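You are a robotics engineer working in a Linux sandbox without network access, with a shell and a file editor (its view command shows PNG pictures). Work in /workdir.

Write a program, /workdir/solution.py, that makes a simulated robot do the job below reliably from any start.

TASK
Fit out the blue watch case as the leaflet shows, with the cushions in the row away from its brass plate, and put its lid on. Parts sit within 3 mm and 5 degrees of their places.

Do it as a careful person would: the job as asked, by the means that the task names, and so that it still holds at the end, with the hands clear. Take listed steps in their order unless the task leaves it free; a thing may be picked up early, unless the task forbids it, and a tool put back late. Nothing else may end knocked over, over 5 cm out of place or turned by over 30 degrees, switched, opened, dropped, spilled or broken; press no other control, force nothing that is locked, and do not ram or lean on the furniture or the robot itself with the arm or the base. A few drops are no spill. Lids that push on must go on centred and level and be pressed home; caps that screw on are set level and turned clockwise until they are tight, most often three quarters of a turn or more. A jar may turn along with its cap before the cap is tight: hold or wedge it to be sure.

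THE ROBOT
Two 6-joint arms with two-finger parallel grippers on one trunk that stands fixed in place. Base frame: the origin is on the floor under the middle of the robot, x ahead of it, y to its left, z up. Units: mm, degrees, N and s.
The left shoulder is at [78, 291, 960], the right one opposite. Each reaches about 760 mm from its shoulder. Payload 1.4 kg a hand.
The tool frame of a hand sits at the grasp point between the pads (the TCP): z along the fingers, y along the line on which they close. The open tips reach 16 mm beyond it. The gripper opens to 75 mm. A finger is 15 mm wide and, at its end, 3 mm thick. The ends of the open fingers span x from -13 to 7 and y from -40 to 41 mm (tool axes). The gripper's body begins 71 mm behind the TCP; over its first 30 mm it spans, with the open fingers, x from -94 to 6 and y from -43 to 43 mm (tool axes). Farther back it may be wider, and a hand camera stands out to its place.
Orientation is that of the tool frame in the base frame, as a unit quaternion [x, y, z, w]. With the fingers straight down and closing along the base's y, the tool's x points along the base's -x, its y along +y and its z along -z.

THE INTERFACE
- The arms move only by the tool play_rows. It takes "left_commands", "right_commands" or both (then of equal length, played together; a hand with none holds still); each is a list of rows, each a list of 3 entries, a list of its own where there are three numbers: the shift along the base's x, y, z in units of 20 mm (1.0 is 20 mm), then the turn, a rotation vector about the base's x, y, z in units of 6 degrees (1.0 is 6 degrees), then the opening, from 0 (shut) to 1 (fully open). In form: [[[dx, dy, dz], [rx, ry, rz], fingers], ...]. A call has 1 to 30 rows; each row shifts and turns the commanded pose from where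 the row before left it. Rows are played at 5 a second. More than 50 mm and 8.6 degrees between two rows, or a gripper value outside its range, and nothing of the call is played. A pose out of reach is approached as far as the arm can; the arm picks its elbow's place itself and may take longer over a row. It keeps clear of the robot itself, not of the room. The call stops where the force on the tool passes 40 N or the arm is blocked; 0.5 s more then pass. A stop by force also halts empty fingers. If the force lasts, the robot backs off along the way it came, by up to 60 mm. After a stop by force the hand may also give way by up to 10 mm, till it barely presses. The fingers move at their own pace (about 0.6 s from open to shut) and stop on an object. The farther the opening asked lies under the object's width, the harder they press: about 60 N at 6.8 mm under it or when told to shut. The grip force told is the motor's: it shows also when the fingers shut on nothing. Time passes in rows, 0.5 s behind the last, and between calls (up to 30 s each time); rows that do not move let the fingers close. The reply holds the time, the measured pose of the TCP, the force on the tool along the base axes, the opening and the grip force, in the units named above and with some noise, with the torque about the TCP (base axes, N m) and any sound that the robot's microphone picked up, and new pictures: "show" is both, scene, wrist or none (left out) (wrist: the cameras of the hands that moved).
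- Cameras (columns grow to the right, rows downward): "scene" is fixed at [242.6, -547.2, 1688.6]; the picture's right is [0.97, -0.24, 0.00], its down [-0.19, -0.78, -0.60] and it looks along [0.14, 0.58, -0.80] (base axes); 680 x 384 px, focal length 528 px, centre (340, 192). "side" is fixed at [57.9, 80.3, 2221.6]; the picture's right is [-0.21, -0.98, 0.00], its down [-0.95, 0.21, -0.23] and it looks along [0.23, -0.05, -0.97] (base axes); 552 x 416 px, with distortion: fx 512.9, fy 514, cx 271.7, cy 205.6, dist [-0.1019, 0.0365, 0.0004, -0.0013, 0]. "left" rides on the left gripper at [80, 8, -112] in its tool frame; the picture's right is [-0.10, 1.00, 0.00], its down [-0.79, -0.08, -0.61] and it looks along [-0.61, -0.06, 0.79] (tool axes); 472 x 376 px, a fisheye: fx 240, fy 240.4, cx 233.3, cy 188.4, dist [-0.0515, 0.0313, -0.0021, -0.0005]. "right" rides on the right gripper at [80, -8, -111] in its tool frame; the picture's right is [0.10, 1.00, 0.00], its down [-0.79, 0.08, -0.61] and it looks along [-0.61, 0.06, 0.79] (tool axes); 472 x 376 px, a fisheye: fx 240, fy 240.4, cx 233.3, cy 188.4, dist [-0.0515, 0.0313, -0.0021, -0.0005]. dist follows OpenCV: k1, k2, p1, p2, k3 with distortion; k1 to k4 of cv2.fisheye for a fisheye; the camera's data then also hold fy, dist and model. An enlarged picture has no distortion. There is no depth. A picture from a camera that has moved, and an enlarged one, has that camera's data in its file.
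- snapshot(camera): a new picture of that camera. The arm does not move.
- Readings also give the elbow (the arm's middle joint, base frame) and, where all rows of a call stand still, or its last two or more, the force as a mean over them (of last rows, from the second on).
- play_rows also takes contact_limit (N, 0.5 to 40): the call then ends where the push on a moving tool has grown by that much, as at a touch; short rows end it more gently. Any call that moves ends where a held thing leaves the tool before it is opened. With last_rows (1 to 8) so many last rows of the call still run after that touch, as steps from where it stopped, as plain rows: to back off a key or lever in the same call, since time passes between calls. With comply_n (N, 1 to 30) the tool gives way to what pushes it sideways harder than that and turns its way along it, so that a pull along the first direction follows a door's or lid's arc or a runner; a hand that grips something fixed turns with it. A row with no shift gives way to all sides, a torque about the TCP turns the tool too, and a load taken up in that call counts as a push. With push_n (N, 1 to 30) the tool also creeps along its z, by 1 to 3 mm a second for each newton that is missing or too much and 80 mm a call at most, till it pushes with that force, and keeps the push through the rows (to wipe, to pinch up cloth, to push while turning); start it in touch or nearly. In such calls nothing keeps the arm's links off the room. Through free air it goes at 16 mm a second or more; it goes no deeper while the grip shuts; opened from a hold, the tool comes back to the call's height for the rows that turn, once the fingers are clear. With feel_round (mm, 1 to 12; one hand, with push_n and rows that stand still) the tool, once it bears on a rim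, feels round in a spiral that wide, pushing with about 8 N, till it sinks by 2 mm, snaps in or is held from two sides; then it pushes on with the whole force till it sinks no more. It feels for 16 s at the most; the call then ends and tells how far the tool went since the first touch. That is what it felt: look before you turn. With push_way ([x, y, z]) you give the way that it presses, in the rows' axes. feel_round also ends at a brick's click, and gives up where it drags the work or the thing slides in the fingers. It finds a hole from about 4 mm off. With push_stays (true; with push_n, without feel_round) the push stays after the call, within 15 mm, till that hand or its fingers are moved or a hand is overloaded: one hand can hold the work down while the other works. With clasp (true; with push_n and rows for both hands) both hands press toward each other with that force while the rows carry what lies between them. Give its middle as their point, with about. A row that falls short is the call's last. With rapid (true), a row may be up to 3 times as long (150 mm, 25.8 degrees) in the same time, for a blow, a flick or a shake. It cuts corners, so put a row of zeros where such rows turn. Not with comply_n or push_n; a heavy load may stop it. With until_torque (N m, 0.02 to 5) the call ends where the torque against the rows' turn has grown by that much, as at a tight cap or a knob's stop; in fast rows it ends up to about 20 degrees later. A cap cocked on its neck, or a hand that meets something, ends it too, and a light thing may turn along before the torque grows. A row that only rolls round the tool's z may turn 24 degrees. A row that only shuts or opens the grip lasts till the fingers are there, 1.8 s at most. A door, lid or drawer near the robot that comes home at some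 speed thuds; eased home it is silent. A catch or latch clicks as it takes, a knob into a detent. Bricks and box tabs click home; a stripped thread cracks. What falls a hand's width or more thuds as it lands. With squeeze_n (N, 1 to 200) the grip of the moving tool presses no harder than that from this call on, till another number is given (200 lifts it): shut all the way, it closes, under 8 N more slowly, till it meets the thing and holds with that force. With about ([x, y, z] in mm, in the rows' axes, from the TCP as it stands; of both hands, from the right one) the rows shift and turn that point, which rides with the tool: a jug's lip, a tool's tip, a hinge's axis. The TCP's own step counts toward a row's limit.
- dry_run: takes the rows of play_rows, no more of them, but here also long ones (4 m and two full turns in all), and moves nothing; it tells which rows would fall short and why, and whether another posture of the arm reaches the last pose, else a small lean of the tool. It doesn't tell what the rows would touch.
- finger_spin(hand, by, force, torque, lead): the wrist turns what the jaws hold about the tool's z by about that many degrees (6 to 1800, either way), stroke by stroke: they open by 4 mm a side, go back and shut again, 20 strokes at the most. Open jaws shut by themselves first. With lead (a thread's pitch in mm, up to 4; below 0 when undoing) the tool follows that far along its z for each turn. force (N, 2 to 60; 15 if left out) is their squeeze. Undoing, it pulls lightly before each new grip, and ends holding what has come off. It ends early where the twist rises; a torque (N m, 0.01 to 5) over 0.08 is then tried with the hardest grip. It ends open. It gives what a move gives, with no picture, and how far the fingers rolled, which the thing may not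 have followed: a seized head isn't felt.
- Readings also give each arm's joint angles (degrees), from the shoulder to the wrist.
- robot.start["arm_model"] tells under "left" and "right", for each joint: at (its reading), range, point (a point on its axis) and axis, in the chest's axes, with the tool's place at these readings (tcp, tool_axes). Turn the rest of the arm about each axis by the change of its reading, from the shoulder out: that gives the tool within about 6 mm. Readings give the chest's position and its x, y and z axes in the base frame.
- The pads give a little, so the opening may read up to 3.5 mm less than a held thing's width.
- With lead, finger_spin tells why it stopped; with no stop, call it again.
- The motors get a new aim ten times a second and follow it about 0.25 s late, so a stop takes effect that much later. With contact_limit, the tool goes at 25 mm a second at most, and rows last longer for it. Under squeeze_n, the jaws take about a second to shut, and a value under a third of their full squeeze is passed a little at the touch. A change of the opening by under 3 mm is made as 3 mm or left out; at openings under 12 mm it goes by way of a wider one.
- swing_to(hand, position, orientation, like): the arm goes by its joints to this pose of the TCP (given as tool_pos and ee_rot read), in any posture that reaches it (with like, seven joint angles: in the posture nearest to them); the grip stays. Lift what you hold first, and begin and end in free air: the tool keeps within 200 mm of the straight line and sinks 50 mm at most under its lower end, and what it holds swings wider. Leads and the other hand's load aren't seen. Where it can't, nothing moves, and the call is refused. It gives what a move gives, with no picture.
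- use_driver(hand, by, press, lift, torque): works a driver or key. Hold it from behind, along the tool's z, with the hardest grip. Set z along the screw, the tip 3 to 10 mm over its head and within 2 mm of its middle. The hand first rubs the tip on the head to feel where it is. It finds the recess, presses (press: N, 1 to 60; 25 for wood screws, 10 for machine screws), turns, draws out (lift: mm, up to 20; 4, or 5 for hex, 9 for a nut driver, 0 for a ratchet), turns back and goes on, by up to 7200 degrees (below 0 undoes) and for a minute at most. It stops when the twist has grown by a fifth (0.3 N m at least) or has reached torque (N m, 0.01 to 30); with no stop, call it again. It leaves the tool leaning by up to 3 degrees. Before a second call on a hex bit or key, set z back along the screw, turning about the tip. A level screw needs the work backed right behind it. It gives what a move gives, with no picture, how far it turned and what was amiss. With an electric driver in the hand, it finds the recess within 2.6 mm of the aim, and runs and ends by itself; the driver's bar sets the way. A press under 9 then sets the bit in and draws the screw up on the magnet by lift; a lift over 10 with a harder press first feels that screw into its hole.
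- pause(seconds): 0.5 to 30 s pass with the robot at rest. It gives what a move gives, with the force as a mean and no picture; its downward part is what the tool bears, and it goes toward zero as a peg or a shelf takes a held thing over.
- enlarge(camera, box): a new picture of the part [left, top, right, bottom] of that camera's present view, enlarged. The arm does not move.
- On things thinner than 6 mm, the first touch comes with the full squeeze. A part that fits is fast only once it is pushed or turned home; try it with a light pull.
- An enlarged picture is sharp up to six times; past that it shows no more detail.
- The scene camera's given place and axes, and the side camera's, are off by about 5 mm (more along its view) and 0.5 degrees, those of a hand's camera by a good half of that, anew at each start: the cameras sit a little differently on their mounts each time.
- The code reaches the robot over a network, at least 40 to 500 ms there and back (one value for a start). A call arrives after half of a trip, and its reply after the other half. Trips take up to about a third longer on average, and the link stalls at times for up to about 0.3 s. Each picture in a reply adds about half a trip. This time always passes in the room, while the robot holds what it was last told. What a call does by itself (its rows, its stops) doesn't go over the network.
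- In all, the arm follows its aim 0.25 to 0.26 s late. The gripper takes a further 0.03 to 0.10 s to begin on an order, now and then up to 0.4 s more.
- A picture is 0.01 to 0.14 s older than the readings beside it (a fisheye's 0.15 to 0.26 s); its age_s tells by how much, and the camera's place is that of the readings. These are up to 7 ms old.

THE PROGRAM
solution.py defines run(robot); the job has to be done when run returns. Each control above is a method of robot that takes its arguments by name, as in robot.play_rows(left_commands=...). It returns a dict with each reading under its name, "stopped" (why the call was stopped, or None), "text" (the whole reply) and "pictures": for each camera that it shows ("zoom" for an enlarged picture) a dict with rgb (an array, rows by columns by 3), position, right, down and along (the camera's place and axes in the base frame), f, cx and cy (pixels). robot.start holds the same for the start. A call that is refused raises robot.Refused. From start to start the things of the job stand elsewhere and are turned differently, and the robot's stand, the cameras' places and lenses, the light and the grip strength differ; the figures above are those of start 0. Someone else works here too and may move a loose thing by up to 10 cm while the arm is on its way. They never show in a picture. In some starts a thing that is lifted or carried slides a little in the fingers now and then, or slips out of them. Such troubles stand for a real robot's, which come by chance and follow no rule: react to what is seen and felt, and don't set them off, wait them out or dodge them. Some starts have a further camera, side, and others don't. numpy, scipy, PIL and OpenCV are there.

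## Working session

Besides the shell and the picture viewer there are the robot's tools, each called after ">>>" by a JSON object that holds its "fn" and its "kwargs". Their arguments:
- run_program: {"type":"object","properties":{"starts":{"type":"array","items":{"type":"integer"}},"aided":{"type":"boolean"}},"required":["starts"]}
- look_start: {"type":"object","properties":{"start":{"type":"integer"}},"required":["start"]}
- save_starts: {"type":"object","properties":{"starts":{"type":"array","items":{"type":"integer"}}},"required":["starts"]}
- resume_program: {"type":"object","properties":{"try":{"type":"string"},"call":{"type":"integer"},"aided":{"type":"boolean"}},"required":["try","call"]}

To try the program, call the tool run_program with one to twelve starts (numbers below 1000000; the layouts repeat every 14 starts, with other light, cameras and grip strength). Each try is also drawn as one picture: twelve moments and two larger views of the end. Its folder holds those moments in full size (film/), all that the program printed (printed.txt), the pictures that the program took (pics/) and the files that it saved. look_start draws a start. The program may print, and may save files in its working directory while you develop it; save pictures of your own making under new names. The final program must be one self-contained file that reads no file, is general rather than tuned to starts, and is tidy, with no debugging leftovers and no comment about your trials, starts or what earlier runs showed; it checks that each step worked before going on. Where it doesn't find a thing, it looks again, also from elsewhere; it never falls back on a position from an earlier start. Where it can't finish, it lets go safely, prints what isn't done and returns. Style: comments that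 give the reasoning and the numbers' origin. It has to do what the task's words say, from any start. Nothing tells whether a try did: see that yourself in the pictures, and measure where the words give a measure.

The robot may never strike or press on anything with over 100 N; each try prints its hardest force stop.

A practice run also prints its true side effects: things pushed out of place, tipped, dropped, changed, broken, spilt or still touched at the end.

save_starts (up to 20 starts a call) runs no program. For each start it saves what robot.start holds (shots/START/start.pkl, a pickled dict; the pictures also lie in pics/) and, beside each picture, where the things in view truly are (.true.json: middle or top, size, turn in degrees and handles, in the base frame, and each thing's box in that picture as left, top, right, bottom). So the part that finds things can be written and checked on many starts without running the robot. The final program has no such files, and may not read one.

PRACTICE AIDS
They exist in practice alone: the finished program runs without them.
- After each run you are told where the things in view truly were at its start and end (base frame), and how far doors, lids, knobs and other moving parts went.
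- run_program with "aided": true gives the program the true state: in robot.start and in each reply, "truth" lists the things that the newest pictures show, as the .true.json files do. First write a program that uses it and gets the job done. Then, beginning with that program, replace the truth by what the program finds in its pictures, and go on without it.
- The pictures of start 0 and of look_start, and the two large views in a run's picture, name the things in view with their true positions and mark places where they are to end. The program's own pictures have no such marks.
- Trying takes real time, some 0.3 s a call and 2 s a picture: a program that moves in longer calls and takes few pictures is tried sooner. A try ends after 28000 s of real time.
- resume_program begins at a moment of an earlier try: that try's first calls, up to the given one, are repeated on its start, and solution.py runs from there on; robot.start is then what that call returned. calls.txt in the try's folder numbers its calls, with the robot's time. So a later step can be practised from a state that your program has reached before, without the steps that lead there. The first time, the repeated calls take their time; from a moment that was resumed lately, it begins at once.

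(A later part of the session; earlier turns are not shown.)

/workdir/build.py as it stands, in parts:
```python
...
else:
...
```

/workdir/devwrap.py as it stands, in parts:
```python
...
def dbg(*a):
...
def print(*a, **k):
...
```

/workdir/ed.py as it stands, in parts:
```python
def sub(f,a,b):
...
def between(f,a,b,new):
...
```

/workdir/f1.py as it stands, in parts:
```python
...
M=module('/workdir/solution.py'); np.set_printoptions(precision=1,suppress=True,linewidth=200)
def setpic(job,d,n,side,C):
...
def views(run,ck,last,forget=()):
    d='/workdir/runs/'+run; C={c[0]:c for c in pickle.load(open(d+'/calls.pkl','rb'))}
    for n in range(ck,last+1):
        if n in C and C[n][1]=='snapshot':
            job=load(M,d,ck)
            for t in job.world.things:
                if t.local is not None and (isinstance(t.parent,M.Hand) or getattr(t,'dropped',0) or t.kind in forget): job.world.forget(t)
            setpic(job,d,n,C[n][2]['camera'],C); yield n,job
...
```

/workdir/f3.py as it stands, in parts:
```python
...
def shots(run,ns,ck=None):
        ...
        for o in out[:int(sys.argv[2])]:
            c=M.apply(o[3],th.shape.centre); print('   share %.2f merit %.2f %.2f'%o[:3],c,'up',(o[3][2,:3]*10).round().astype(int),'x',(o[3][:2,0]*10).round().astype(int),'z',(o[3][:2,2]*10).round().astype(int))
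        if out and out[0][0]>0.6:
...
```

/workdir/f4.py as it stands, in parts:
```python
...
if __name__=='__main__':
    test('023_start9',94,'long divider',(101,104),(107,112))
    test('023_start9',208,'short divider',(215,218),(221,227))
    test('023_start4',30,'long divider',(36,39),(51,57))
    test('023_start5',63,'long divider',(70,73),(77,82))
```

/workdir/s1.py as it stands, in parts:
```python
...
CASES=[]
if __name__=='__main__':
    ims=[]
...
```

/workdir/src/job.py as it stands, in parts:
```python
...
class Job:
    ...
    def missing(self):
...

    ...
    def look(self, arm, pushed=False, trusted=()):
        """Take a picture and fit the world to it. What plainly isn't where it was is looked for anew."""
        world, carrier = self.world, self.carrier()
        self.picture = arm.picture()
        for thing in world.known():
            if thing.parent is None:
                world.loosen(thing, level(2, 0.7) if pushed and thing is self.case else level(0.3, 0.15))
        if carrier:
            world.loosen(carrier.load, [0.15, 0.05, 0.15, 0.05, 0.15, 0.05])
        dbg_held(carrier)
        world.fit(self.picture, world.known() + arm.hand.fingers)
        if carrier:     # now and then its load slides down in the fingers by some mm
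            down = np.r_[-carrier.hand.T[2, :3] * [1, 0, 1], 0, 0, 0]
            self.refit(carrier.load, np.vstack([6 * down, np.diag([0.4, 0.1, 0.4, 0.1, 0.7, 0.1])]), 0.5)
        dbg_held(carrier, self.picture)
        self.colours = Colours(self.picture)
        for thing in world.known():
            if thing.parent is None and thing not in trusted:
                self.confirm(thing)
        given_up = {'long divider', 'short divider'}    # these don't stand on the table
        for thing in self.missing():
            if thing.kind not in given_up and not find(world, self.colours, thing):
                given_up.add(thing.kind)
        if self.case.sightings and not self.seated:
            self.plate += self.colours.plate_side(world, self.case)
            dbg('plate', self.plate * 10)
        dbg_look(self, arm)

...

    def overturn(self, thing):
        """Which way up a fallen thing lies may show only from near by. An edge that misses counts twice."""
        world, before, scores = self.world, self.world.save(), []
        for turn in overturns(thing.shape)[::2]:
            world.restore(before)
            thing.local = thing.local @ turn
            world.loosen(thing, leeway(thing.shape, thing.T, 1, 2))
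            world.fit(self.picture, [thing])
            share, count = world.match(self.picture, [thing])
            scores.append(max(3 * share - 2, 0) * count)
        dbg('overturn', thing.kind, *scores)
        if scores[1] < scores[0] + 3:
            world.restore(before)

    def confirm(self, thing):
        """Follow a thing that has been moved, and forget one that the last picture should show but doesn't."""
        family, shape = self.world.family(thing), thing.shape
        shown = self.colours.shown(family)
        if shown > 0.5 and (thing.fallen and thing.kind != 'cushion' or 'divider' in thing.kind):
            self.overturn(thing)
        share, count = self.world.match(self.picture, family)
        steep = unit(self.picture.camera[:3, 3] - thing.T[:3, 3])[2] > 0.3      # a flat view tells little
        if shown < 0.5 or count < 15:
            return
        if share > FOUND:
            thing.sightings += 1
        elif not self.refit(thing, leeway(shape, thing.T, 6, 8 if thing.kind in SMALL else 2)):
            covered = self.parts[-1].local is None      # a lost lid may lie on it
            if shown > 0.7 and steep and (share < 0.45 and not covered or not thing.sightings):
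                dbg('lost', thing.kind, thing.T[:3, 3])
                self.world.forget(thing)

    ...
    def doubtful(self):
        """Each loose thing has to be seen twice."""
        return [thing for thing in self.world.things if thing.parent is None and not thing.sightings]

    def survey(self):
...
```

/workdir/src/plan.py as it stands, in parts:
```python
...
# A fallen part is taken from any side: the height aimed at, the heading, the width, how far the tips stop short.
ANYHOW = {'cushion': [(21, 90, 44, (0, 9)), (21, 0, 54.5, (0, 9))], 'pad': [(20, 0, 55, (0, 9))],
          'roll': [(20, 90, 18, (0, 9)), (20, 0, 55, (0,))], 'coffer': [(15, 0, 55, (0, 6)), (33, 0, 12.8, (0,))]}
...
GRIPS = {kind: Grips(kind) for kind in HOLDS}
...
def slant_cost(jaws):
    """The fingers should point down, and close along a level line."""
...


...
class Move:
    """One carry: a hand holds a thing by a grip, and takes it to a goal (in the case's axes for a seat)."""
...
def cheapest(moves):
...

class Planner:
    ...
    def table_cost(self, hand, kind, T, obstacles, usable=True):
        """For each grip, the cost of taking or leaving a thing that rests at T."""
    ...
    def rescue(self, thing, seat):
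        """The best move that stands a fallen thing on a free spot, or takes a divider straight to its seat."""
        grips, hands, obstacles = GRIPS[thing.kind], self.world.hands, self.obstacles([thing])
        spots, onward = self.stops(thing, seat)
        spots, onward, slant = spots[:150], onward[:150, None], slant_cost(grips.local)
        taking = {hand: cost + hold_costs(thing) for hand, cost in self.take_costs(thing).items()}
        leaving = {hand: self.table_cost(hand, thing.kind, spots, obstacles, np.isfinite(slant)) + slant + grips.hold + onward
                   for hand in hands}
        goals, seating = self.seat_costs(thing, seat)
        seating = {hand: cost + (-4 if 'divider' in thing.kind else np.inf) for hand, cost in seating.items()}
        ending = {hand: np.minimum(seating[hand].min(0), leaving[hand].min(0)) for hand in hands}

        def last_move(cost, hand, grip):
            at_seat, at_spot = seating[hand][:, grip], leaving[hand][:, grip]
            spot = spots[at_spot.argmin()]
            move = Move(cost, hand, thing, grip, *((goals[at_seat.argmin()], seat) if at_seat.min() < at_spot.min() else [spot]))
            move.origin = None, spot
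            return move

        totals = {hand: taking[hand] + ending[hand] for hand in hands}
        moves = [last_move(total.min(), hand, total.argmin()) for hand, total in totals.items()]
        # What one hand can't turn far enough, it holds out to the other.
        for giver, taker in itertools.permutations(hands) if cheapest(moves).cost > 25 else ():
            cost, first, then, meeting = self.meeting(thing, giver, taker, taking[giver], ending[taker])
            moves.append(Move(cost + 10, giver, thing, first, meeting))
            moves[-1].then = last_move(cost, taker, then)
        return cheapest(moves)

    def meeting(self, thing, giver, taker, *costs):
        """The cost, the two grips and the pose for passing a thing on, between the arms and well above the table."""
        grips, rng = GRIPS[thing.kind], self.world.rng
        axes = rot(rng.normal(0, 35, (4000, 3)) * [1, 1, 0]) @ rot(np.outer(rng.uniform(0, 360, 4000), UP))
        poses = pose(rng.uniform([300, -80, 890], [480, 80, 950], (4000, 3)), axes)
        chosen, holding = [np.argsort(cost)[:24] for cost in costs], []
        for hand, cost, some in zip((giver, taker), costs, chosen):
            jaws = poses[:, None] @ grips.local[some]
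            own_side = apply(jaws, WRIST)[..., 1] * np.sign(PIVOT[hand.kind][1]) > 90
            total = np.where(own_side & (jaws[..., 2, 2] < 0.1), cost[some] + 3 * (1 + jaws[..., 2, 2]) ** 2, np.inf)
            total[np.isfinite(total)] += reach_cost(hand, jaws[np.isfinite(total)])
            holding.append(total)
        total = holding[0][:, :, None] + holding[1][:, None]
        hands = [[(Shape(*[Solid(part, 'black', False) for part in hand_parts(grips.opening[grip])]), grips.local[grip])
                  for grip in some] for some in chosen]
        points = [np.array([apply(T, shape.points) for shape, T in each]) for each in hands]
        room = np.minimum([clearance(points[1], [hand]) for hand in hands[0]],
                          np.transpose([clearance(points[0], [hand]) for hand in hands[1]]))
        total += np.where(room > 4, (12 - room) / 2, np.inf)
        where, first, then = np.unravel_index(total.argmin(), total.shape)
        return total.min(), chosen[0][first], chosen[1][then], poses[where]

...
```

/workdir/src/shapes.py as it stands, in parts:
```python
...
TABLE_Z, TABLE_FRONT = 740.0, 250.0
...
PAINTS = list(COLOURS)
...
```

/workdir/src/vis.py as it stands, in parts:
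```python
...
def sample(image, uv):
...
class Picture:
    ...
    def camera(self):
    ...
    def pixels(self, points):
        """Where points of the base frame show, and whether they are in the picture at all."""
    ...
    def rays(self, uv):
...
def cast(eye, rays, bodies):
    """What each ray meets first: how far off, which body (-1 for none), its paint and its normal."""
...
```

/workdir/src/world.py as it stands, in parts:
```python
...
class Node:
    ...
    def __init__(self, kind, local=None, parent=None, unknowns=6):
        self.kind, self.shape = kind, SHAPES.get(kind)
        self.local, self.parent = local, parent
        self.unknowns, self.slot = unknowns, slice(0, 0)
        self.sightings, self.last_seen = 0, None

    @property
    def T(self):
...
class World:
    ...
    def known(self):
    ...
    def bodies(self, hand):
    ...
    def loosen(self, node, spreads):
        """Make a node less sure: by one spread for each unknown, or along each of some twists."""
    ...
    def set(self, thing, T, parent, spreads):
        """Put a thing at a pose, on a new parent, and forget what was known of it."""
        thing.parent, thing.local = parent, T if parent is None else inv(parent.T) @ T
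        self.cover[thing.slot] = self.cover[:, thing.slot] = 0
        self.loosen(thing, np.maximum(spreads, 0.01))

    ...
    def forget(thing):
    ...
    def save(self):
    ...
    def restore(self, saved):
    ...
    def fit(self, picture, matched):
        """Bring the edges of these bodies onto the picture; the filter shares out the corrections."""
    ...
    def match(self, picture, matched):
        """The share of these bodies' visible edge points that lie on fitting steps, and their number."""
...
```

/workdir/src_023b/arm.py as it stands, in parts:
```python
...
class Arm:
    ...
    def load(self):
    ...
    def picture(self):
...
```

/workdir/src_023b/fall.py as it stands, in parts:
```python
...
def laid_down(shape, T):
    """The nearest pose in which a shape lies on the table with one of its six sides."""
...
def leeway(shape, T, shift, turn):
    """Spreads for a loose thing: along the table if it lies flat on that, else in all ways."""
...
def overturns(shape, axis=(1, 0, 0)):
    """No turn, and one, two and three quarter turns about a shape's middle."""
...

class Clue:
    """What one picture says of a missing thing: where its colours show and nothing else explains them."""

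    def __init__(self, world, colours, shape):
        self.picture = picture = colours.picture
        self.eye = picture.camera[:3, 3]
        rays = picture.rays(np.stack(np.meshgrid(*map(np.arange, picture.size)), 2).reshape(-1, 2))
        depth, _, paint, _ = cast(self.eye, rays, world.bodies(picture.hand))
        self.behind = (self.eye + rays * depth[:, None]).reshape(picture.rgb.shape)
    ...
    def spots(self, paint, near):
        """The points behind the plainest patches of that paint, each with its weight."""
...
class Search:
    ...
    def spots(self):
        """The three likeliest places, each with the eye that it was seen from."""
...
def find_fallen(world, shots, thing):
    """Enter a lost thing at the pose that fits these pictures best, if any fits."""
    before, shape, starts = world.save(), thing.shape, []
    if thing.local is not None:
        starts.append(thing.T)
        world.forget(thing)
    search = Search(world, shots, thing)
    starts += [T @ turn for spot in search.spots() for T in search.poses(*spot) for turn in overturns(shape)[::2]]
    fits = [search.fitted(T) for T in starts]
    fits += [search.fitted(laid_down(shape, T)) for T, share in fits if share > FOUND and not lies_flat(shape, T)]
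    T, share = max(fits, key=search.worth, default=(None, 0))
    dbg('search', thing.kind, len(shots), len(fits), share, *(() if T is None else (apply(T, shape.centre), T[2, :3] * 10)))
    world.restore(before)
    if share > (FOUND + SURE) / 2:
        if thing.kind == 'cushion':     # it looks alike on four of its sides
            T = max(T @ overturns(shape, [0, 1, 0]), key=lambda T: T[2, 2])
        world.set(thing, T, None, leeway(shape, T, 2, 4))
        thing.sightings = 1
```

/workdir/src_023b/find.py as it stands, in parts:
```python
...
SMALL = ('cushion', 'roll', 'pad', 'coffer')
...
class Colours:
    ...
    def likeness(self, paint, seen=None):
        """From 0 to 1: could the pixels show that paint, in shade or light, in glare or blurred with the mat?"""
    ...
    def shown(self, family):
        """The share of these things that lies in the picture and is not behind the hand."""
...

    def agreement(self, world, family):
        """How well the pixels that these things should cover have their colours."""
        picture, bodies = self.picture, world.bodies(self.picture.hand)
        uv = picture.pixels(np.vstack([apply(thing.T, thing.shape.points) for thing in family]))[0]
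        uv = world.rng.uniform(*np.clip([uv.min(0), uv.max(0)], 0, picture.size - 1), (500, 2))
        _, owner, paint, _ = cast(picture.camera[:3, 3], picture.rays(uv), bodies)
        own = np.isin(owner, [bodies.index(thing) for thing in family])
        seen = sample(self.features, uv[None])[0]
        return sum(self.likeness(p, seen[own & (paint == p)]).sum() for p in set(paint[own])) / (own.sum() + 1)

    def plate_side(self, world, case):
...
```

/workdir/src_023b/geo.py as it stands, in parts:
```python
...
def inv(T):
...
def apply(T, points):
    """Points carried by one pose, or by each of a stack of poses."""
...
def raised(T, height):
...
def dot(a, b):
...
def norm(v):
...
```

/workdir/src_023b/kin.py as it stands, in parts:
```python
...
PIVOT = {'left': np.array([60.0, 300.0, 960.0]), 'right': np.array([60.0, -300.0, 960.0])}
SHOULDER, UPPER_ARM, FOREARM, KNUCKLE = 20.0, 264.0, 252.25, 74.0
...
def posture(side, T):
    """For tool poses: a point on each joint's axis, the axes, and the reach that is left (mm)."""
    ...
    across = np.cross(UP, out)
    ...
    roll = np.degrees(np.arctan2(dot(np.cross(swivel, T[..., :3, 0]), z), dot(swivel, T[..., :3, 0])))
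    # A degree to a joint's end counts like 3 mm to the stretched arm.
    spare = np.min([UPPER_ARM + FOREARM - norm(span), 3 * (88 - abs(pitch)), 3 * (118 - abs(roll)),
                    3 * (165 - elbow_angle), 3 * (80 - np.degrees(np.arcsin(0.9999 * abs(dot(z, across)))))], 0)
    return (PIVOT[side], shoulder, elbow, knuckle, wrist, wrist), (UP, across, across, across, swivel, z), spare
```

View /workdir/v/a.png

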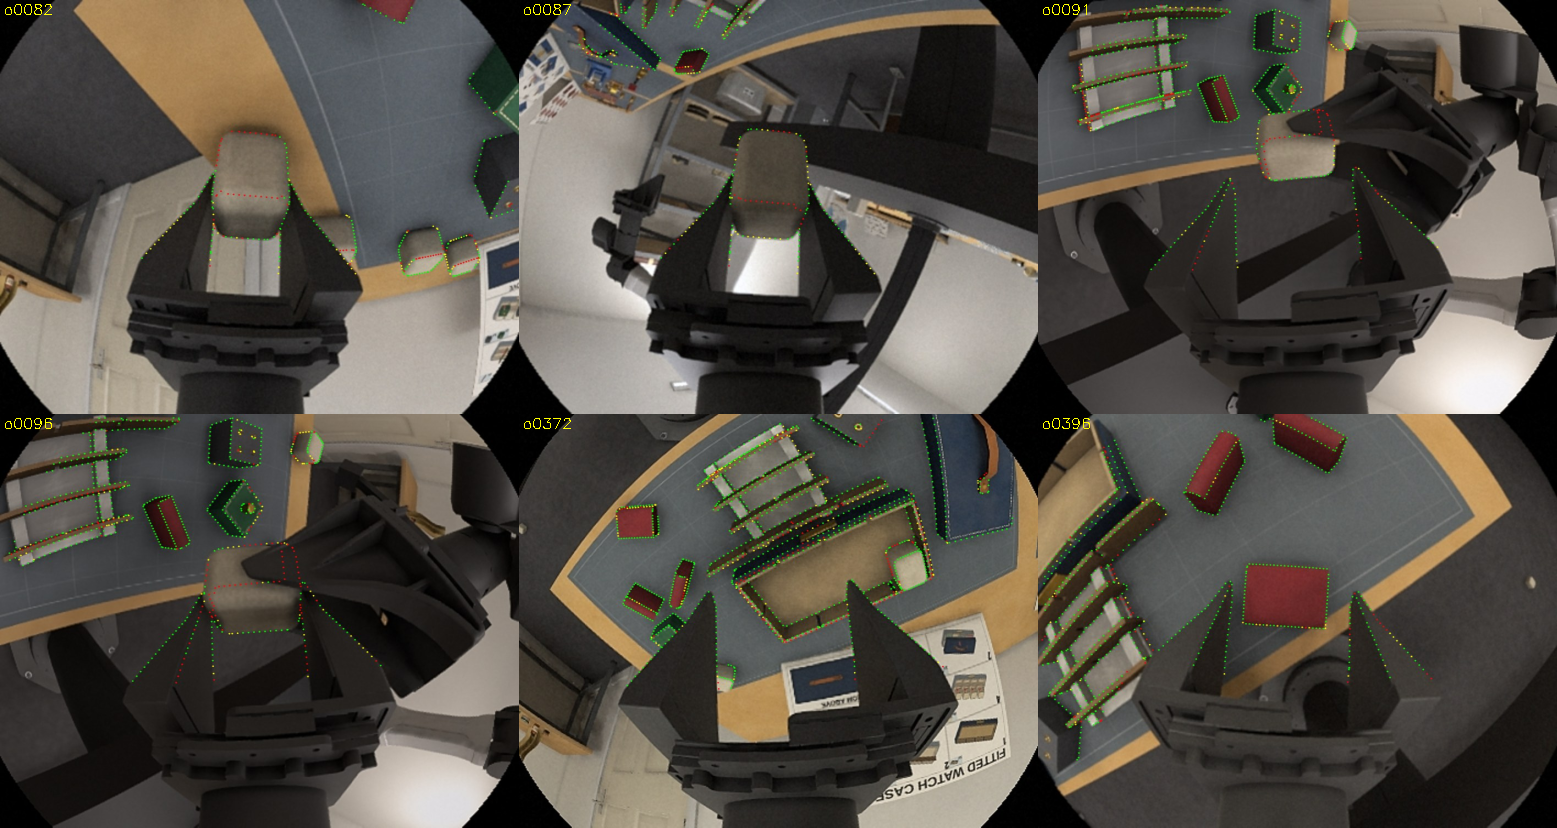

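```bash
cd /workdir && cat > f5.py <<'E'
"""Offline: which way round a fallen thing is. Edge score and shading miss for both flips, in each picture."""
from f1 import *
import copy
def shading(job,thing):
    P,W=job.picture,job.world; bodies=W.bodies(P.hand)
    uv=P.pixels(M.apply(thing.T,thing.shape.points))[0]; lo,hi=np.clip([uv.min(0),uv.max(0)],0,P.size-1)
    uv=np.random.default_rng(0).uniform(lo,hi,(5000,2)); _,owner,paint,normal=M.cast(P.camera[:3,3],P.rays(uv),bodies)
    own=owner==bodies.index(thing)
    if own.sum()<50: return np.nan
    rgb=M.sample(P.rgb,uv[None])[0][own]; A=np.c_[normal[own],paint[own,None]==np.unique(paint[own])]
    res=rgb-A@np.linalg.lstsq(A,rgb,rcond=None)[0]
    return np.mean(M.norm(res))
def test(run,ck,kind,ns,later):
    d='/workdir/runs/'+run; C={c[0]:c for c in pickle.load(open(d+'/calls.pkl','rb'))}; job=load(M,d,ck); W=job.world; sh=[]
    for t in W.things:
        if isinstance(t.parent,M.Hand): W.forget(t)
    if kind=='roll' and ck==97: W.forget(min([t for t in W.known() if t.kind=='roll'],key=lambda t:M.norm(t.T[:3,3]-[380,-49,740])))
    th=[t for t in job.missing() if t.kind==kind][0]
    for n in ns:
        setpic(job,d,n,C[n][2]['camera'],C); job.picture.hand=copy.deepcopy(job.picture.hand); sh.append(job.colours)
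    M.find_fallen(W,sh,th); print(run,kind,'found',th.local is not None and (M.apply(th.T,th.shape.centre),th.T[2,:3]))
    if th.local is None: return
    s0=W.save()
    for n in range(ns[0],later+1):
        if n in C and C[n][1]=='snapshot':
            W.restore(s0); setpic(job,d,n,C[n][2]['camera'],C)
            if job.colours.shown([th])<0.5: continue
            sv=W.save(); out=[]
            for flip in (0,2):
                W.restore(sv); th.local=th.local@M.overturns(th.shape)[flip]; W.loosen(th,M.leeway(th.shape,th.T,1,2)); W.fit(job.picture,[th]); s,c=W.match(job.picture,[th])
                out+=[(round(float(s),2),round(float(c))),round(float(shading(job,th)),2)]
                if flip==0: ee=M.apply(M.inv(th.T),job.picture.camera[:3,3])-th.shape.centre
            print('  ',n,'eye',ee.round(),out,'share %.2f'%(out[0][0]-out[2][0]),'shade %.2f'%np.log(out[3]/out[1]))
if __name__=='__main__':
    test('025_start9',145,'roll',(152,155),163)
    test('025_start13',97,'roll',(107,110),152)
    test('025_start13',668,'roll',(681,684),714)
    test('025_start9',453,'coffer',(460,463),472)
    test('025_start9',542,'lid',(552,555),564)
    test('023_start9',94,'long divider',(101,104),112)
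    test('023_start9',208,'short divider',(215,218),227)
    test('023_start4',30,'long divider',(36,39),57)
    test('023_start5',63,'long divider',(70,73),82)
E
python3 f5.py 2>&1 | cut -c1-150; grep -E 'search pad|overturn pad' runs/025_*/dbg.txt | cut -c1-120 | head
```

```text
025_start9 roll found (array([ 458.6, -336.9,  749. ]), array([-1.,  0.,  0.]))
   152 eye [-327.  -64.  142.] [(0.97, 42), 6.05, (0.77, 63), 5.51] share 0.20 shade -0.09
   155 eye [-309. -130.  209.] [(1.0, 47), 8.66, (0.82, 66), 8.96] share 0.18 shade 0.03
   158 eye [-65.  10. 148.] [(1.0, 31), 6.64, (0.59, 49), 6.43] share 0.41 shade -0.03
   163 eye [-19.   6. 147.] [(0.0, 0), nan, (0.0, 0), nan] share 0.00 shade nan
025_start13 roll found (array([398.9, -87.9, 749. ]), array([ 1.,  0., -0.]))
   107 eye [302. -56.  53.] [(0.93, 41), 9.74, (0.94, 44), 6.66] share -0.01 shade -0.38
   110 eye [ 331. -161.    7.] [(0.98, 63), 12.01, (0.99, 64), 8.0] share -0.01 shade -0.41
   113 eye [ 319. -213.  -32.] [(0.97, 69), 11.08, (0.95, 58), 8.09] share 0.02 shade -0.31
   117 eye [307.  61. 246.] [(0.88, 37), 10.79, (0.96, 58), 10.0] share -0.08 shade -0.08
   121 eye [337. -71. -53.] [(0.92, 33), 9.62, (0.79, 41), 6.32] share 0.13 shade -0.42
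   129 eye [ 329. -178. -119.] [(0.87, 63), 9.75, (0.9, 49), 7.76] share -0.03 shade -0.23
   133 eye [335.  62. 376.] [(0.94, 31), 9.75, (0.97, 44), 11.15] share -0.03 shade 0.13
   152 eye [ 160.    5. -110.] [(0.79, 73), 10.4, (0.96, 59), 9.7] share -0.17 shade -0.07
025_start13 roll found False
025_start9 coffer found (array([ 389.3, -198. ,  767.4]), array([ 0.,  1., -0.]))
   460 eye [ 99. 314.  87.] [(0.87, 65), 9.81, (0.17, 63), 19.52] share 0.70 shade 0.69
   463 eye [147. 296.  42.] [(0.85, 62), 7.82, (0.25, 61), 18.64] share 0.60 shade 0.87
   466 eye [ 12.  59. 135.] [(0.96, 115), 13.68, (0.4, 98), 25.97] share 0.56 shade 0.64
   472 eye [  8.  18. 138.] [(0.83, 96), 7.67, (0.47, 76), 17.43] share 0.36 shade 0.82
025_start9 lid found (array([480.5,  50. , 808.4]), array([-0.,  0.,  1.]))
   552 eye [  97. -151.  255.] [(0.76, 159), 12.68, (0.49, 132), 23.65] share 0.27 shade 0.62
   555 eye [ 193. -120.  284.] [(0.76, 151), 12.18, (0.55, 96), 21.64] share 0.21 shade 0.57
   559 eye [-134.    4.  124.] [(0.86, 157), 17.06, (0.05, 99), 28.83] share 0.81 shade 0.52
   564 eye [-129.    6.   72.] [(0.88, 174), 19.51, (0.58, 93), 35.51] share 0.30 shade 0.60
023_start9 long divider found (array([ 495.1, -272.7,  742. ]), array([ 0.,  1., -0.]))
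   101 eye [ 94. 332. 160.] [(0.93, 59), 5.98, (0.81, 61), 7.02] share 0.12 shade 0.16
   104 eye [-39. 338. 159.] [(1.0, 68), 11.17, (0.76, 66), 11.81] share 0.24 shade 0.06
   107 eye [ 49. 112.  -4.] [(0.97, 100), 10.8, (0.75, 98), 11.8] share 0.22 shade 0.09
   112 eye [50. 69. -9.] [(0.98, 130), 22.96, (0.68, 132), 24.9] share 0.30 shade 0.08
023_start9 short divider found (array([566.6, 209. , 742. ]), array([-0., -1., -0.]))
   215 eye [-185. -339.   76.] [(0.97, 44), 6.19, (0.98, 45), 6.73] share -0.01 shade 0.08
   218 eye [-107. -287.  137.] [(0.97, 37), 5.58, (0.92, 37), 6.57] share 0.05 shade 0.16
   221 eye [-148. -139.   10.] [(1.0, 67), 5.76, (0.92, 66), 6.35] share 0.08 shade 0.10
   227 eye [-149.  -99.    7.] [(1.0, 68), 9.35, (0.82, 69), 9.64] share 0.18 shade 0.03
023_start4 long divider found (array([435.3, 249.2, 742. ]), array([ 0.,  1., -0.]))
   36 eye [ 28. 340. 172.] [(0.97, 66), 11.52, (0.79, 62), 12.02] share 0.18 shade 0.04
   39 eye [  3. 341.  70.] [(1.0, 112), 7.3, (0.89, 117), 8.97] share 0.11 shade 0.21
   44 eye [  2. 340.  68.] [(0.99, 115), 6.99, (0.86, 119), 8.65] share 0.13 shade 0.21
   47 eye [ 24. 334. 171.] [(1.0, 63), 12.06, (0.81, 63), 12.48] share 0.19 shade 0.03
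   51 eye [238.  71. -12.] [(0.97, 61), 22.77, (0.94, 63), 24.45] share 0.03 shade 0.07
   57 eye [225.  34.  -6.] [(0.96, 47), 39.2, (0.96, 48), 40.11] share 0.00 shade 0.02
023_start5 long divider found (array([452.9, 264.6, 742. ]), array([-0., -1., -0.]))
   70 eye [-159. -340.  104.] [(0.96, 54), 12.91, (0.9, 56), 14.22] share 0.06 shade 0.10
   73 eye [ -70. -341.   46.] [(0.95, 81), 29.24, (0.85, 79), 30.3] share 0.10 shade 0.04
   77 eye [-230.  -78.   -8.] [(1.0, 69), 22.73, (0.89, 74), 25.06] share 0.11 shade 0.10
   82 eye [-227.  -35.   -5.] [(0.99, 48), 36.21, (0.93, 49), 37.05] share 0.06 shade 0.02
runs/025_start13/dbg.txt: 894 3303.0 search pad 2 21 0.0 [264.4 540.6 767.4] [10. -0. -0.]
runs/025_start13/dbg.txt: 898 3325.5 search pad 3 17 0.0 [383.1 290.6 760. ] [-0.  0. 10.]
```

```bash
cd /workdir && cat ed.py && cp -r src src_025 && cat > /tmp/e1.py <<'E'
from ed import *
# --- shading test for which way up
sub('find', '''    def agreement(self, world, family):
        """How well the pixels that these things should cover have their colours."""
        picture, bodies = self.picture, world.bodies(self.picture.hand)
        uv = picture.pixels(np.vstack([apply(thing.T, thing.shape.points) for thing in family]))[0]
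        uv = world.rng.uniform(*np.clip([uv.min(0), uv.max(0)], 0, picture.size - 1), (500, 2))
        _, owner, paint, _ = cast(picture.camera[:3, 3], picture.rays(uv), bodies)
        own = np.isin(owner, [bodies.index(thing) for thing in family])
        seen = sample(self.features, uv[None])[0]
        return sum(self.likeness(p, seen[own & (paint == p)]).sum() for p in set(paint[own])) / (own.sum() + 1)
''', '''    def covered(self, world, family, count):
        """Of so many spots round these things, those that should show them, with their paints and normals."""
        picture, bodies = self.picture, world.bodies(self.picture.hand)
        uv = picture.pixels(np.vstack([apply(thing.T, thing.shape.points) for thing in family]))[0]
        uv = world.rng.uniform(*np.clip([uv.min(0), uv.max(0)], 0, picture.size - 1), (count, 2))
        _, owner, paint, normal = cast(picture.camera[:3, 3], picture.rays(uv), bodies)
        own = np.isin(owner, [bodies.index(thing) for thing in family])
        return sample(self.features, uv[None])[0][own], sample(picture.rgb, uv[None])[0][own], paint[own], normal[own]

    def agreement(self, world, family):
        """How well the pixels that these things should cover have their colours."""
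        seen, _, paint, _ = self.covered(world, family, 500)
        return sum(self.likeness(p, seen[paint == p]).sum() for p in set(paint)) / (len(paint) + 1)

    def unexplained(self, world, thing):
        """What a thing's paints and the light on its faces leave over of its pixels, as a logarithm."""
        _, rgb, paint, normal = self.covered(world, [thing], 10000)
        causes = np.c_[normal, paint[:, None] == np.arange(len(PAINTS))]
        return np.log(np.mean(norm(rgb - causes @ np.linalg.lstsq(causes, rgb, rcond=None)[0])))
''')
sub('fall', '''class Clue:''', '''def overturn(world, colours, thing):
    """Which way up a fallen thing lies shows only faintly, in its edges and its shading. So each picture votes."""
    before, scores = world.save(), []
    for turn in overturns(thing.shape)[::2]:
        world.restore(before)
        thing.local = thing.local @ turn
        world.loosen(thing, leeway(thing.shape, thing.T, 1, 2))
        world.fit(colours.picture, [thing])
        share, count = world.match(colours.picture, [thing])
        scores.append(share - colours.unexplained(world, thing) if count > 15 else np.nan)
    lead = thing.lead + np.nan_to_num(scores[0] - scores[1])
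    dbg('overturn', thing.kind, thing.lead, lead)
    if lead >= 0:
        world.restore(before)
    thing.lead = abs(lead)


class Clue:''')
sub('fall', '''        thing.sightings = 1
''', '''        thing.sightings = 1
        for colours in shots if thing.kind != 'cushion' else ():
            overturn(world, colours, thing)
''')
between('job', '    def overturn(self, thing):', '    def confirm(self, thing):', '')
sub('job', "            self.overturn(thing)\n", "            overturn(self.world, self.colours, thing)\n")
sub('world', "        self.sightings, self.last_seen = 0, None\n", "        self.sightings, self.last_seen = 0, None\n        self.lead = 0.0     # by how much the pictures favour this way up over the other\n")
sub('world', "        thing.parent, thing.local = parent, T if parent is None else inv(parent.T) @ T\n", "        thing.parent, thing.local, thing.lead = parent, T if parent is None else inv(parent.T) @ T, 0.1\n")
# --- keep off the other arm's foot
sub('kin', '''    # A degree to a joint's end counts like 3 mm to the stretched arm.
    spare = np.min([UPPER_ARM + FOREARM - norm(span), 3 * (88 - abs(pitch)), 3 * (118 - abs(roll)),
                    3 * (165 - elbow_angle), 3 * (80 - np.degrees(np.arcsin(0.9999 * abs(dot(z, across)))))], 0)
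''', '''    # A degree to a joint's end counts like 3 mm to the stretched arm. The wrist also keeps off the other arm's foot.
    spare = np.min([UPPER_ARM + FOREARM - norm(span), 3 * (88 - abs(pitch)), 3 * (118 - abs(roll)),
                    3 * (165 - elbow_angle), 3 * (80 - np.degrees(np.arcsin(0.9999 * abs(dot(z, across))))),
                    norm(wrist[..., :2] - PIVOT[side][:2] * [1, -1]) - 200], 0)
''')
# --- two steps on the table instead of a handover
sub('plan', "'cushion': [(21, 90, 44, (0, 9)), (21, 0, 54.5, (0, 9))]", "'cushion': [(21, 90, 44, (-3, 5)), (21, 0, 54.5, (-3, 5))]")
sub('plan', '''        # What one hand can't turn far enough, it holds out to the other.
        for giver, taker in itertools.permutations(hands) if cheapest(moves).cost > 25 else ():
''', '''        if cheapest(moves).cost > 22 and thing.kind in SMALL:
            moves += self.halfway(thing, spots, taking, ending)
        # What one hand can't turn far enough, it holds out to the other.
        for giver, taker in itertools.permutations(hands) if cheapest(moves).cost > (25 if 'divider' in thing.kind else 60) else ():
''')
sub('plan', '''    def meeting(self''', '''    def halfway(self, thing, spots, taking, ending):
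        """For each hand, the best move that lays a fallen part on its side, where one more move can stand it up."""
        grips, shape, obstacles, moves = GRIPS[thing.kind], thing.shape, self.obstacles([thing]), []
        sides = [laid_down(shape, turn) for axis in np.eye(3)[:2] for turn in overturns(shape, axis)[1::2]]
        poses = raised(spots, -TABLE_Z) @ np.resize(sides, spots.shape)
        slant = slant_cost(poses[:, None] @ grips.local) + grips.hold
        there = {hand: self.table_cost(hand, thing.kind, poses, obstacles, np.isfinite(slant + np.minimum(first, ending[hand]))) + slant
                 for hand, first in taking.items()}
        onward = np.min([there[hand] + ending[hand] for hand in there], (0, 2))
        for hand, first in taking.items():
            total = (first + there[hand]) / 2 + onward[:, None] + 2
            where, grip = np.unravel_index(total.argmin(), total.shape)
            moves.append(Move(total.min(), hand, thing, grip, poses[where]))
            moves[-1].origin = None, poses[where]
        return moves

    def meeting(self''')
# --- a part that stays lost
sub('job', '''        return [thing for thing in self.world.things if thing.parent is None and not thing.sightings]
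''', '''        return [thing for thing in self.world.things if thing.parent is None and not thing.sightings and thing not in self.sought]
''')
E
PYTHONPATH=/workdir python3 /tmp/e1.py; cat src/geo.py | sed -n 1,77p
```

```text
def sub(f,a,b):
    f='/workdir/'+f; s=open(f).read(); assert s.count(a)==1,(f,s.count(a),a); open(f,'w').write(s.replace(a,b))
def between(f,a,b,new):
    f='/workdir/'+f; s=open(f).read(); assert s.count(a)==1,(f,s.count(a),a); i=s.index(a); j=s.index(b,i+1); open(f,'w').write(s[:i]+new+s[j:])
import copy
import itertools

import cv2
import numpy as np
from scipy.linalg import block_diag
from scipy.ndimage import gaussian_filter1d, maximum_filter
from scipy.spatial import ConvexHull
from scipy.spatial.transform import Rotation

# ------------------------------------------------------------------------------------------------
# Poses: 4 x 4 matrices, in mm and degrees. A twist is a shift followed by a rotation vector.
# ------------------------------------------------------------------------------------------------

UP = np.array([0.0, 0.0, 1.0])


def rot(vector):
    matrices = Rotation.from_rotvec(np.reshape(vector, (-1, 3)), degrees=True).as_matrix()
    return matrices.reshape(np.shape(vector) + (3,))


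def rotvec(matrix):
    return Rotation.from_matrix(matrix[:3, :3]).as_rotvec(degrees=True)


def pose(place=(0, 0, 0), axes=None, yaw=0.0):
    """One pose, or a stack of them for a stack of places."""
    T = np.tile(np.eye(4), np.shape(place)[:-1] + (1, 1))
    T[..., :3, :3] = rot(np.multiply.outer(yaw, UP)) if axes is None else axes
    T[..., :3, 3] = place
    return T


def inv(T):
    return np.linalg.inv(T)


def apply(T, points):
    """Points carried by one pose, or by each of a stack of poses."""
    if T.ndim > 2 and np.ndim(points) > 1:
        return points @ np.swapaxes(T[..., :3, :3], -1, -2) + T[..., None, :3, 3]
    return np.asarray(points, float) @ np.swapaxes(T[..., :3, :3], -1, -2) + T[..., :3, 3]


def nudged(T, twist):
    """T shifted and turned about its own origin, along the axes that T is given in."""
    return pose(T[..., :3, 3] + twist[..., :3], rot(twist[..., 3:]) @ T[..., :3, :3])


def twist_to(A, B):
    """The twist for which nudged(A, twist) is B."""
    return np.r_[B[:3, 3] - A[:3, 3], rotvec(B[:3, :3] @ A[:3, :3].T)]


def raised(T, height):
    return pose([0, 0, height]) @ T


def yaw_of(T):
    return np.degrees(np.arctan2(T[1, 0], T[0, 0]))


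def wrap(angle, period=360.0):
    return (angle + period / 2) % period - period / 2


def dot(a, b):
    return (a * b).sum(-1)


def norm(v):
    return np.linalg.norm(v, axis=-1)


def unit(v):
    return v / (norm(v)[..., None] + 1e-12)Traceback (most recent call last):
  File "/tmp/e1.py", line 3, in <module>
    sub('find', '''    def agreement(self, world, family):
    ~~~^^^^^^^^^^^^^^^^^^^^^^^^^^^^^^^^^^^^^^^^^^^^^^^^^^^
            """How well the pixels that these things should cover have their colours."""
            ^^^^^^^^^^^^^^^^^^^^^^^^^^^^^^^^^^^^^^^^^^^^^^^^^^^^^^^^^^^^^^^^^^^^^^^^^^^^
    ...<25 lines>...
            return np.log(np.mean(norm(rgb - causes @ np.linalg.lstsq(causes, rgb, rcond=None)[0])))
            ^^^^^^^^^^^^^^^^^^^^^^^^^^^^^^^^^^^^^^^^^^^^^^^^^^^^^^^^^^^^^^^^^^^^^^^^^^^^^^^^^^^^^^^^
    ''')
    ^^^^
  File "/workdir/ed.py", line 2, in sub
    f='/workdir/'+f; s=open(f).read(); assert s.count(a)==1,(f,s.count(a),a); open(f,'w').write(s.replace(a,b))
                       ~~~~^^^
FileNotFoundError: [Errno 2] No such file or directory: '/workdir/find'
```

```bash
cd /workdir && cat > ed.py <<'E'
def path(f): return '/workdir/'+(f if '.' in f else f'src/{f}.py')
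def sub(f,a,b):
    f=path(f); s=open(f).read(); assert s.count(a)==1,(f,s.count(a),a); open(f,'w').write(s.replace(a,b))
def between(f,a,b,new):
    f=path(f); s=open(f).read(); assert s.count(a)==1,(f,s.count(a),a); i=s.index(a); j=s.index(b,i+1); open(f,'w').write(s[:i]+new+s[j:])
E
cat >> /tmp/e1.py <<'E'
sub('job', '''        """Each loose thing has to be seen twice."""
        return [thing for thing in self.world.things if thing.parent is None and not thing.sightings and thing not in self.sought]
''', '''        """Each loose thing has to be seen twice. A part that was sought in vain waits till it is needed."""
        self.sought = [part for part in self.sought if not part.sightings]
        return [thing for thing in self.world.things if not (thing.parent or thing.sightings or thing in self.sought)]
''')
sub('job', '''                    find_fallen(self.world, shots[-4:], part)
''', '''                    find_fallen(self.world, shots[-4:], part)
        self.sought += [part for part in self.doubtful() if part in self.parts and self.planner]
''')
sub('job', '''        if not things:
            raise''', '''        if not things:
            self.sought, self.idle = [], self.idle + 2      # a whole search counts like three moves
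            raise''')
sub('job', "        self.troubled, self.idle = False, 0\n", "        self.troubled, self.idle, self.sought = False, 0, []\n")
E
PYTHONPATH=/workdir python3 /tmp/e1.py && python3 build.py dev && sed -n 1,200p fake.py | cut -c1-230
```

```text
2233 lines
"""An ideal robot with my own renderer: tests the program's flow. fake.py LAYOUT [fault ...]"""
import sys,os,pickle,json,glob,types,time
import numpy as np,cv2
lay=int(sys.argv[1]); FAULT=dict(a.split('=') for a in sys.argv[2:])
d=f'/tmp/fake{lay}'; os.system(f'rm -rf {d}; mkdir {d}'); os.chdir(d)
m=types.ModuleType('sol'); sys.modules['sol']=m; exec(compile(open('/workdir/solution.py').read(),'solution.py','exec'),m.__dict__)
g=m.__dict__; globals().update({k:v for k,v in g.items() if not k.startswith('_') and k not in('run','print','d','m','g')})
KIND={'watch case':'case','long divider':'long divider','short divider':'short divider','watch cushion':'cushion','ring roll':'roll','cufflink pad':'pad','stud coffer':'coffer','case lid':'lid','divider holder':'holder'}
def truth(s):
    seen={}
    for k in (s%14,s%14+14):
      for f in glob.glob(f'/workdir/shots/{k}/pics/*.true.json'):
        for t in json.load(open(f))['things']:
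            if t['name'] in KIND and not any(n==t['name'] and norm(np.array(c)-t['centre'])<5 for n,c in seen): seen[(t['name'],tuple(t['centre']))]=t
    out=[(KIND[t['name']],pose(t['centre'][:2]+[740.],yaw=t['yaw'])) for k,t in sorted(seen.items())]
    L=[T for k,T in out if k=='long divider'][0]; S=[T for k,T in out if k=='short divider'][0]
    if (inv(L)@S)[1,3]>0: L=L@pose(yaw=180)
    H=L@pose([0,-48,0])
    return [x for x in out if 'divider' not in x[0] and x[0]!='holder']+[('holder',H)]+[(k,H@pose([0,y,8])) for (k,_),y in zip(SEATS,HOLDER_SLOTS)]
class Robot:
    class Refused(Exception): pass
    def __init__(s):
        s.start=pickle.load(open(f'/workdir/shots/{lay}/start.pkl','rb')); s.t=0
        s.H={h:Hand(h,reading(s.start,h),camera_pose(s.start['pictures'][h])) for h in PIVOT}
        for h in s.H.values(): h.set_gap(75.)
        s.things=[Node(k,T) for k,T in truth(lay)]; s.case=[t for t in s.things if t.kind=='case'][0]; s.grips=0; s.rows=0
    def held(s,h): return next((t for t in s.things if t.parent is h),None)
    def reply(s,stopped=None):
        r=dict(t=s.t,stopped=stopped,text='')
        for k,h in s.H.items():
            t=s.held(h); f=0
            if t and t is not s.case:
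                p=apply(t.T,t.shape.points); c=apply(inv(s.case.T),p); inside=(abs(c[:,:2].mean(0))<[125,65]).all()
                f=max(0,0.8*((SHELL if t.kind=='lid' else FLOOR)*inside+740-p[:,2].min()))
                if inside and FAULT.get('block')==t.kind and s.grips<=int(FAULT.get('till',99)): f=max(0,0.8*(776-p[:,2].min()))
            r.update({k+'_tool_pos':h.read[:3,3].tolist(),k+'_ee_rot':Rotation.from_matrix(h.read[:3,:3]).as_quat().tolist(),k+'_ft_force':[0,0,f],k+'_torque':[0,0,0],k+'_finger_gap':h.gap})
        return r
    def leave(s,t,upright=True):
        T=t.T; c=inv(s.case.T)@T; t.parent=None
        if t is not s.case and (abs(c[:2,3])<[120,60]).all(): t.parent=s.case; t.local=pose([*c[:2,3],SHELL if t.kind=='lid' else FLOOR],yaw=yaw_of(c))
        else: t.local=laid_down(t.shape,T)
    def tumble(s,t):
        T=t.T; t.parent=None; rng=np.random.default_rng(int(FAULT.get('seed',0))); turn=[float(x) for x in FAULT.get('lie','0,0,0').split(',')]
        for k in range(3000):
            L=laid_down(t.shape,pose(T[:3,3]+np.r_[rng.normal(0,20+k/10,2),0],rot(UP*rng.uniform(0,360))@rot(turn)))
            if clearance(apply(L,t.shape.skin(200,rng)[0])+3*UP,[(x.shape,x.T) for x in s.things if x is not t],20)>6 and 260<L[0,3]<720: break
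        t.local=L; dbg('FAKE fell',t.kind,apply(L,t.shape.centre),L[2,:3],L[:2,2])
    def play_rows(s,**kw):
        for k,h in s.H.items():
            for a,b,o in kw.get(k+'_commands',[]):
                assert norm(a)*20<=50 and norm(b)*6<=8.6 and 0<=o<=1,(a,b,o)
                s.t+=0.2; h.set_reading(nudged(h.read,np.r_[np.array(a)*20,np.array(b)*6])); t=s.held(h)
                sp=posture(k,h.read)[2]
                if sp<-1: dbg('FAKE out of reach',float(sp))
                if t is None and o==0 and h.gap>1:
                    tip=apply(h.T,np.outer([12,8,4,0,-4],UP))
                    for x in sorted(s.things,key=lambda x:x.kind=='case'):
                        if x.kind!='holder' and clearance(tip,[(x.shape,x.T)])<1.0:
                            w=np.ptp(apply(inv(h.T)@x.T,x.shape.points)[:,1]); w={'case':8.5,'lid':16}.get(x.kind,(4 if w<20 or abs((inv(h.T)@x.T)[1,1])>.7 else 27.7) if 'divider' in x.kind else w)
                            x.local=inv(h.T)@x.T; x.parent=h; h.set_gap(min(w,h.gap)-1); s.grips+=1; s.rows=0; break
                    else: h.set_gap(0.)
                elif t is None or o*75>h.gap+1:
                    if t: s.leave(t)
                    h.set_gap(o*75)
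                s.rows+=1
                oh=[x for x in s.H.values() if x is not h][0]
                if norm(oh.T[:3,3]-h.T[:3,3])<300:
                    c=clearance(apply(h.T,hand_points(h.gap)),[(Shape(*[Solid(p,'black',False) for p in hand_parts(oh.gap)]),oh.T)]+[(x.shape,x.T) for x in s.things if x.parent is oh and o>0])
                    if c<4: dbg('FAKE near other hand',float(c))
                if t and s.grips==int(FAULT.get('drop',-1)) and s.rows==9:
                    s.tumble(t); h.set_gap(0.); return s.reply('the held thing left the tool')
                if t and s.grips==int(FAULT.get('slide',-1)) and s.rows==12: t.local=nudged(t.local,np.array([3,0,5,0,5,0.]))
                if t and s.grips==int(FAULT.get('move',-1)) and s.rows==12: s.case.local=nudged(s.case.local,np.array([-10,-60,0,0,0,15.]))
        s.t+=0.5; return s.reply()
    def pause(s,seconds): s.t+=seconds; return s.reply()
    def snapshot(s,camera):
        h=s.H[camera]; D=dict(s.start['pictures'][camera]); C=h.read@h.mount
        D.update(position=C[:3,3],right=C[:3,0],down=C[:3,1],along=C[:3,2]); P=Picture(D,h)
        uv=np.stack(np.meshgrid(np.arange(472.),np.arange(376.)),2).reshape(-1,2)+np.random.uniform(-.5,.5,(472*376,2))
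        _,o,p,n=cast(C[:3,3],P.rays(uv),s.things+[f for o in s.H.values() for f in o.fingers+[o.palm]])
        rgb=np.array(list(COLOURS.values()),np.float32)[p]*np.where(n[:,2]>LIT,1,0.46)[:,None]
        D['rgb']=cv2.GaussianBlur(rgb.reshape(376,472,3).astype(np.float32),(0,0),0.8).astype(np.uint8)
        return dict(s.reply(),pictures={camera:D})
R=Robot(); m.run(R)
for t in R.things:
    if t.parent is not R.case and t.kind not in('case','holder'): print('LEFT',t.kind,t.T[:3,3])
```

```bash
cd /workdir && python3 build.py dev skip=0,1,2,3,5,6,7,9,10 && export OMP_NUM_THREADS=1 OPENBLAS_NUM_THREADS=1 && (timeout 560 python3 fake.py 13 drop=2 lie=90,0,0 seed=1 > /tmp/f13.txt 2>&1 & timeout 560 python3 fake.py 10 drop=3 lie=180,0,0 seed=2 > /tmp/f10.txt 2>&1; wait); for k in 13 10; do tail -3 /tmp/f$k.txt; grep -E 'MOVE|FAKE|PRINT|overturn|search|END' /tmp/fake$k/dbg.txt | sed -e 's/  */ /g' | cut -c1-140; done
```

```text
2233 lines
LEFT short divider [432.5  68.4 748. ]
LEFT short divider [401.   62.9 748. ]
LEFT short divider [369.5  57.3 748. ]
 19 19.3 === MOVE case left lean 20 seat None cost -24.89 from [586.5 71. 740. ] to [565.2 76.4 740. ] wall 14
 33 36.6 === MOVE cushion right lean 10 seat None cost 4.09 from [ 401.4 -290.1 740. ] to [ 324.6 -136.9 740. ] wall 19
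 44 52.6 FAKE fell cushion [ 425.2 -287.5 767. ] [0. 1. 0.] [ 0.8 -0.6]
 44 52.8 PRINT Setback: the held thing left the tool.
 46 53.8 PRINT The cushion has slipped out of the hand.
 53 63.9 search cushion 2 11 1.0 [ 425.9 -288.2 767. ] [ -0. -10. 0.]
 53 63.9 === MOVE cushion right lean 66 seat None cost 10.69 from [ 412.7 -304.9 767. ] to [ 434.2 -241.4 767. ] wall 33
 71 85.5 === MOVE cushion right lean 48 seat None cost 8.11 from [ 432.5 -242.9 767. ] to [347.3 201.6 740. ] wall 39
 90 108.0 === MOVE cushion left lean 28 seat 4 cost 1.65 from [345. 200.3 740. ] to [-90. 30. 6.] wall 41
 125 155.5 === MOVE roll left lean 20 seat 8 cost 1.04 from [345.3 280.7 739.3] to [-108.6 -30. 6. ] wall 45
 166 208.2 === MOVE pad right lean 10 seat None cost 2.89 from [ 482.5 -142.2 740.1] to [ 460. -105.7 740. ] wall 51
 185 235.3 === MOVE pad left lean 28 seat 11 cost 0.79 from [ 460.7 -110.1 740. ] to [-30. -30. 6.] wall 54
 233 301.1 === MOVE coffer left lean 35 seat 12 cost 4.6 from [ 395.5 -157.7 739.9] to [ 90. -30. 6.] wall 58
 279 359.2 === MOVE lid left lean 48 seat 13 cost 3.35 from [517.9 356.2 739.7] to [ 0. 0. 29.] wall 62
 324 417.8 PRINT The case is fitted out and its lid is on.
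 324 417.8 END wall 67
LEFT short divider [404. 110. 748.]
LEFT short divider [372. 110. 748.]
LEFT short divider [340. 110. 748.]
 19 19.7 === MOVE case left lean 10 seat None cost -21.05 from [571.9 109.8 740. ] to [535.5 141.1 740. ] wall 14
 33 37.0 === MOVE cushion right lean 10 seat None cost 3.19 from [ 373.3 -252.4 740. ] to [ 349.6 -134.8 740. ] wall 20
 52 62.5 === MOVE cushion left lean 20 seat 4 cost 0.88 from [ 346.4 -136.8 740. ] to [-90. 30. 6.] wall 22
 63 78.7 FAKE fell cushion [ 348.6 -149.9 761.2] [ 0. 0. -1.] [-0. -0.]
 63 78.9 PRINT Setback: the held thing left the tool.
 64 79.4 PRINT The cushion has slipped out of the hand.
 73 93.3 === MOVE cushion right lean 10 seat None cost 2.9 from [ 349.8 -149.5 740. ] to [ 347.6 -144.8 740. ] wall 27
 91 112.3 === MOVE cushion left lean 20 seat 4 cost 0.88 from [ 347.8 -144.4 740. ] to [-90. 30. 6.] wall 29
 127 157.9 === MOVE roll left lean 20 seat 8 cost 1.01 from [332.8 -66.5 740. ] to [-108.6 -30. 6. ] wall 32
 167 214.5 === MOVE pad left lean 20 seat 11 cost 0.13 from [348.8 229.8 739.9] to [-30. -30. 6.] wall 36
 214 274.2 === MOVE coffer right lean 10 seat None cost 4.22 from [ 502.5 -147.5 740.1] to [372.9 -82.2 740. ] wall 43
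 233 300.3 === MOVE coffer left lean 20 seat 12 cost 1.9 from [371.5 -87.1 740. ] to [ 90. -30. 6.] wall 45
 279 361.0 === MOVE lid left lean 28 seat 13 cost 1.06 from [435.4 377.7 739.9] to [ 0. 0. 29.] wall 50
 324 420.4 PRINT The case is fitted out and its lid is on.
 324 420.4 END wall 55
```

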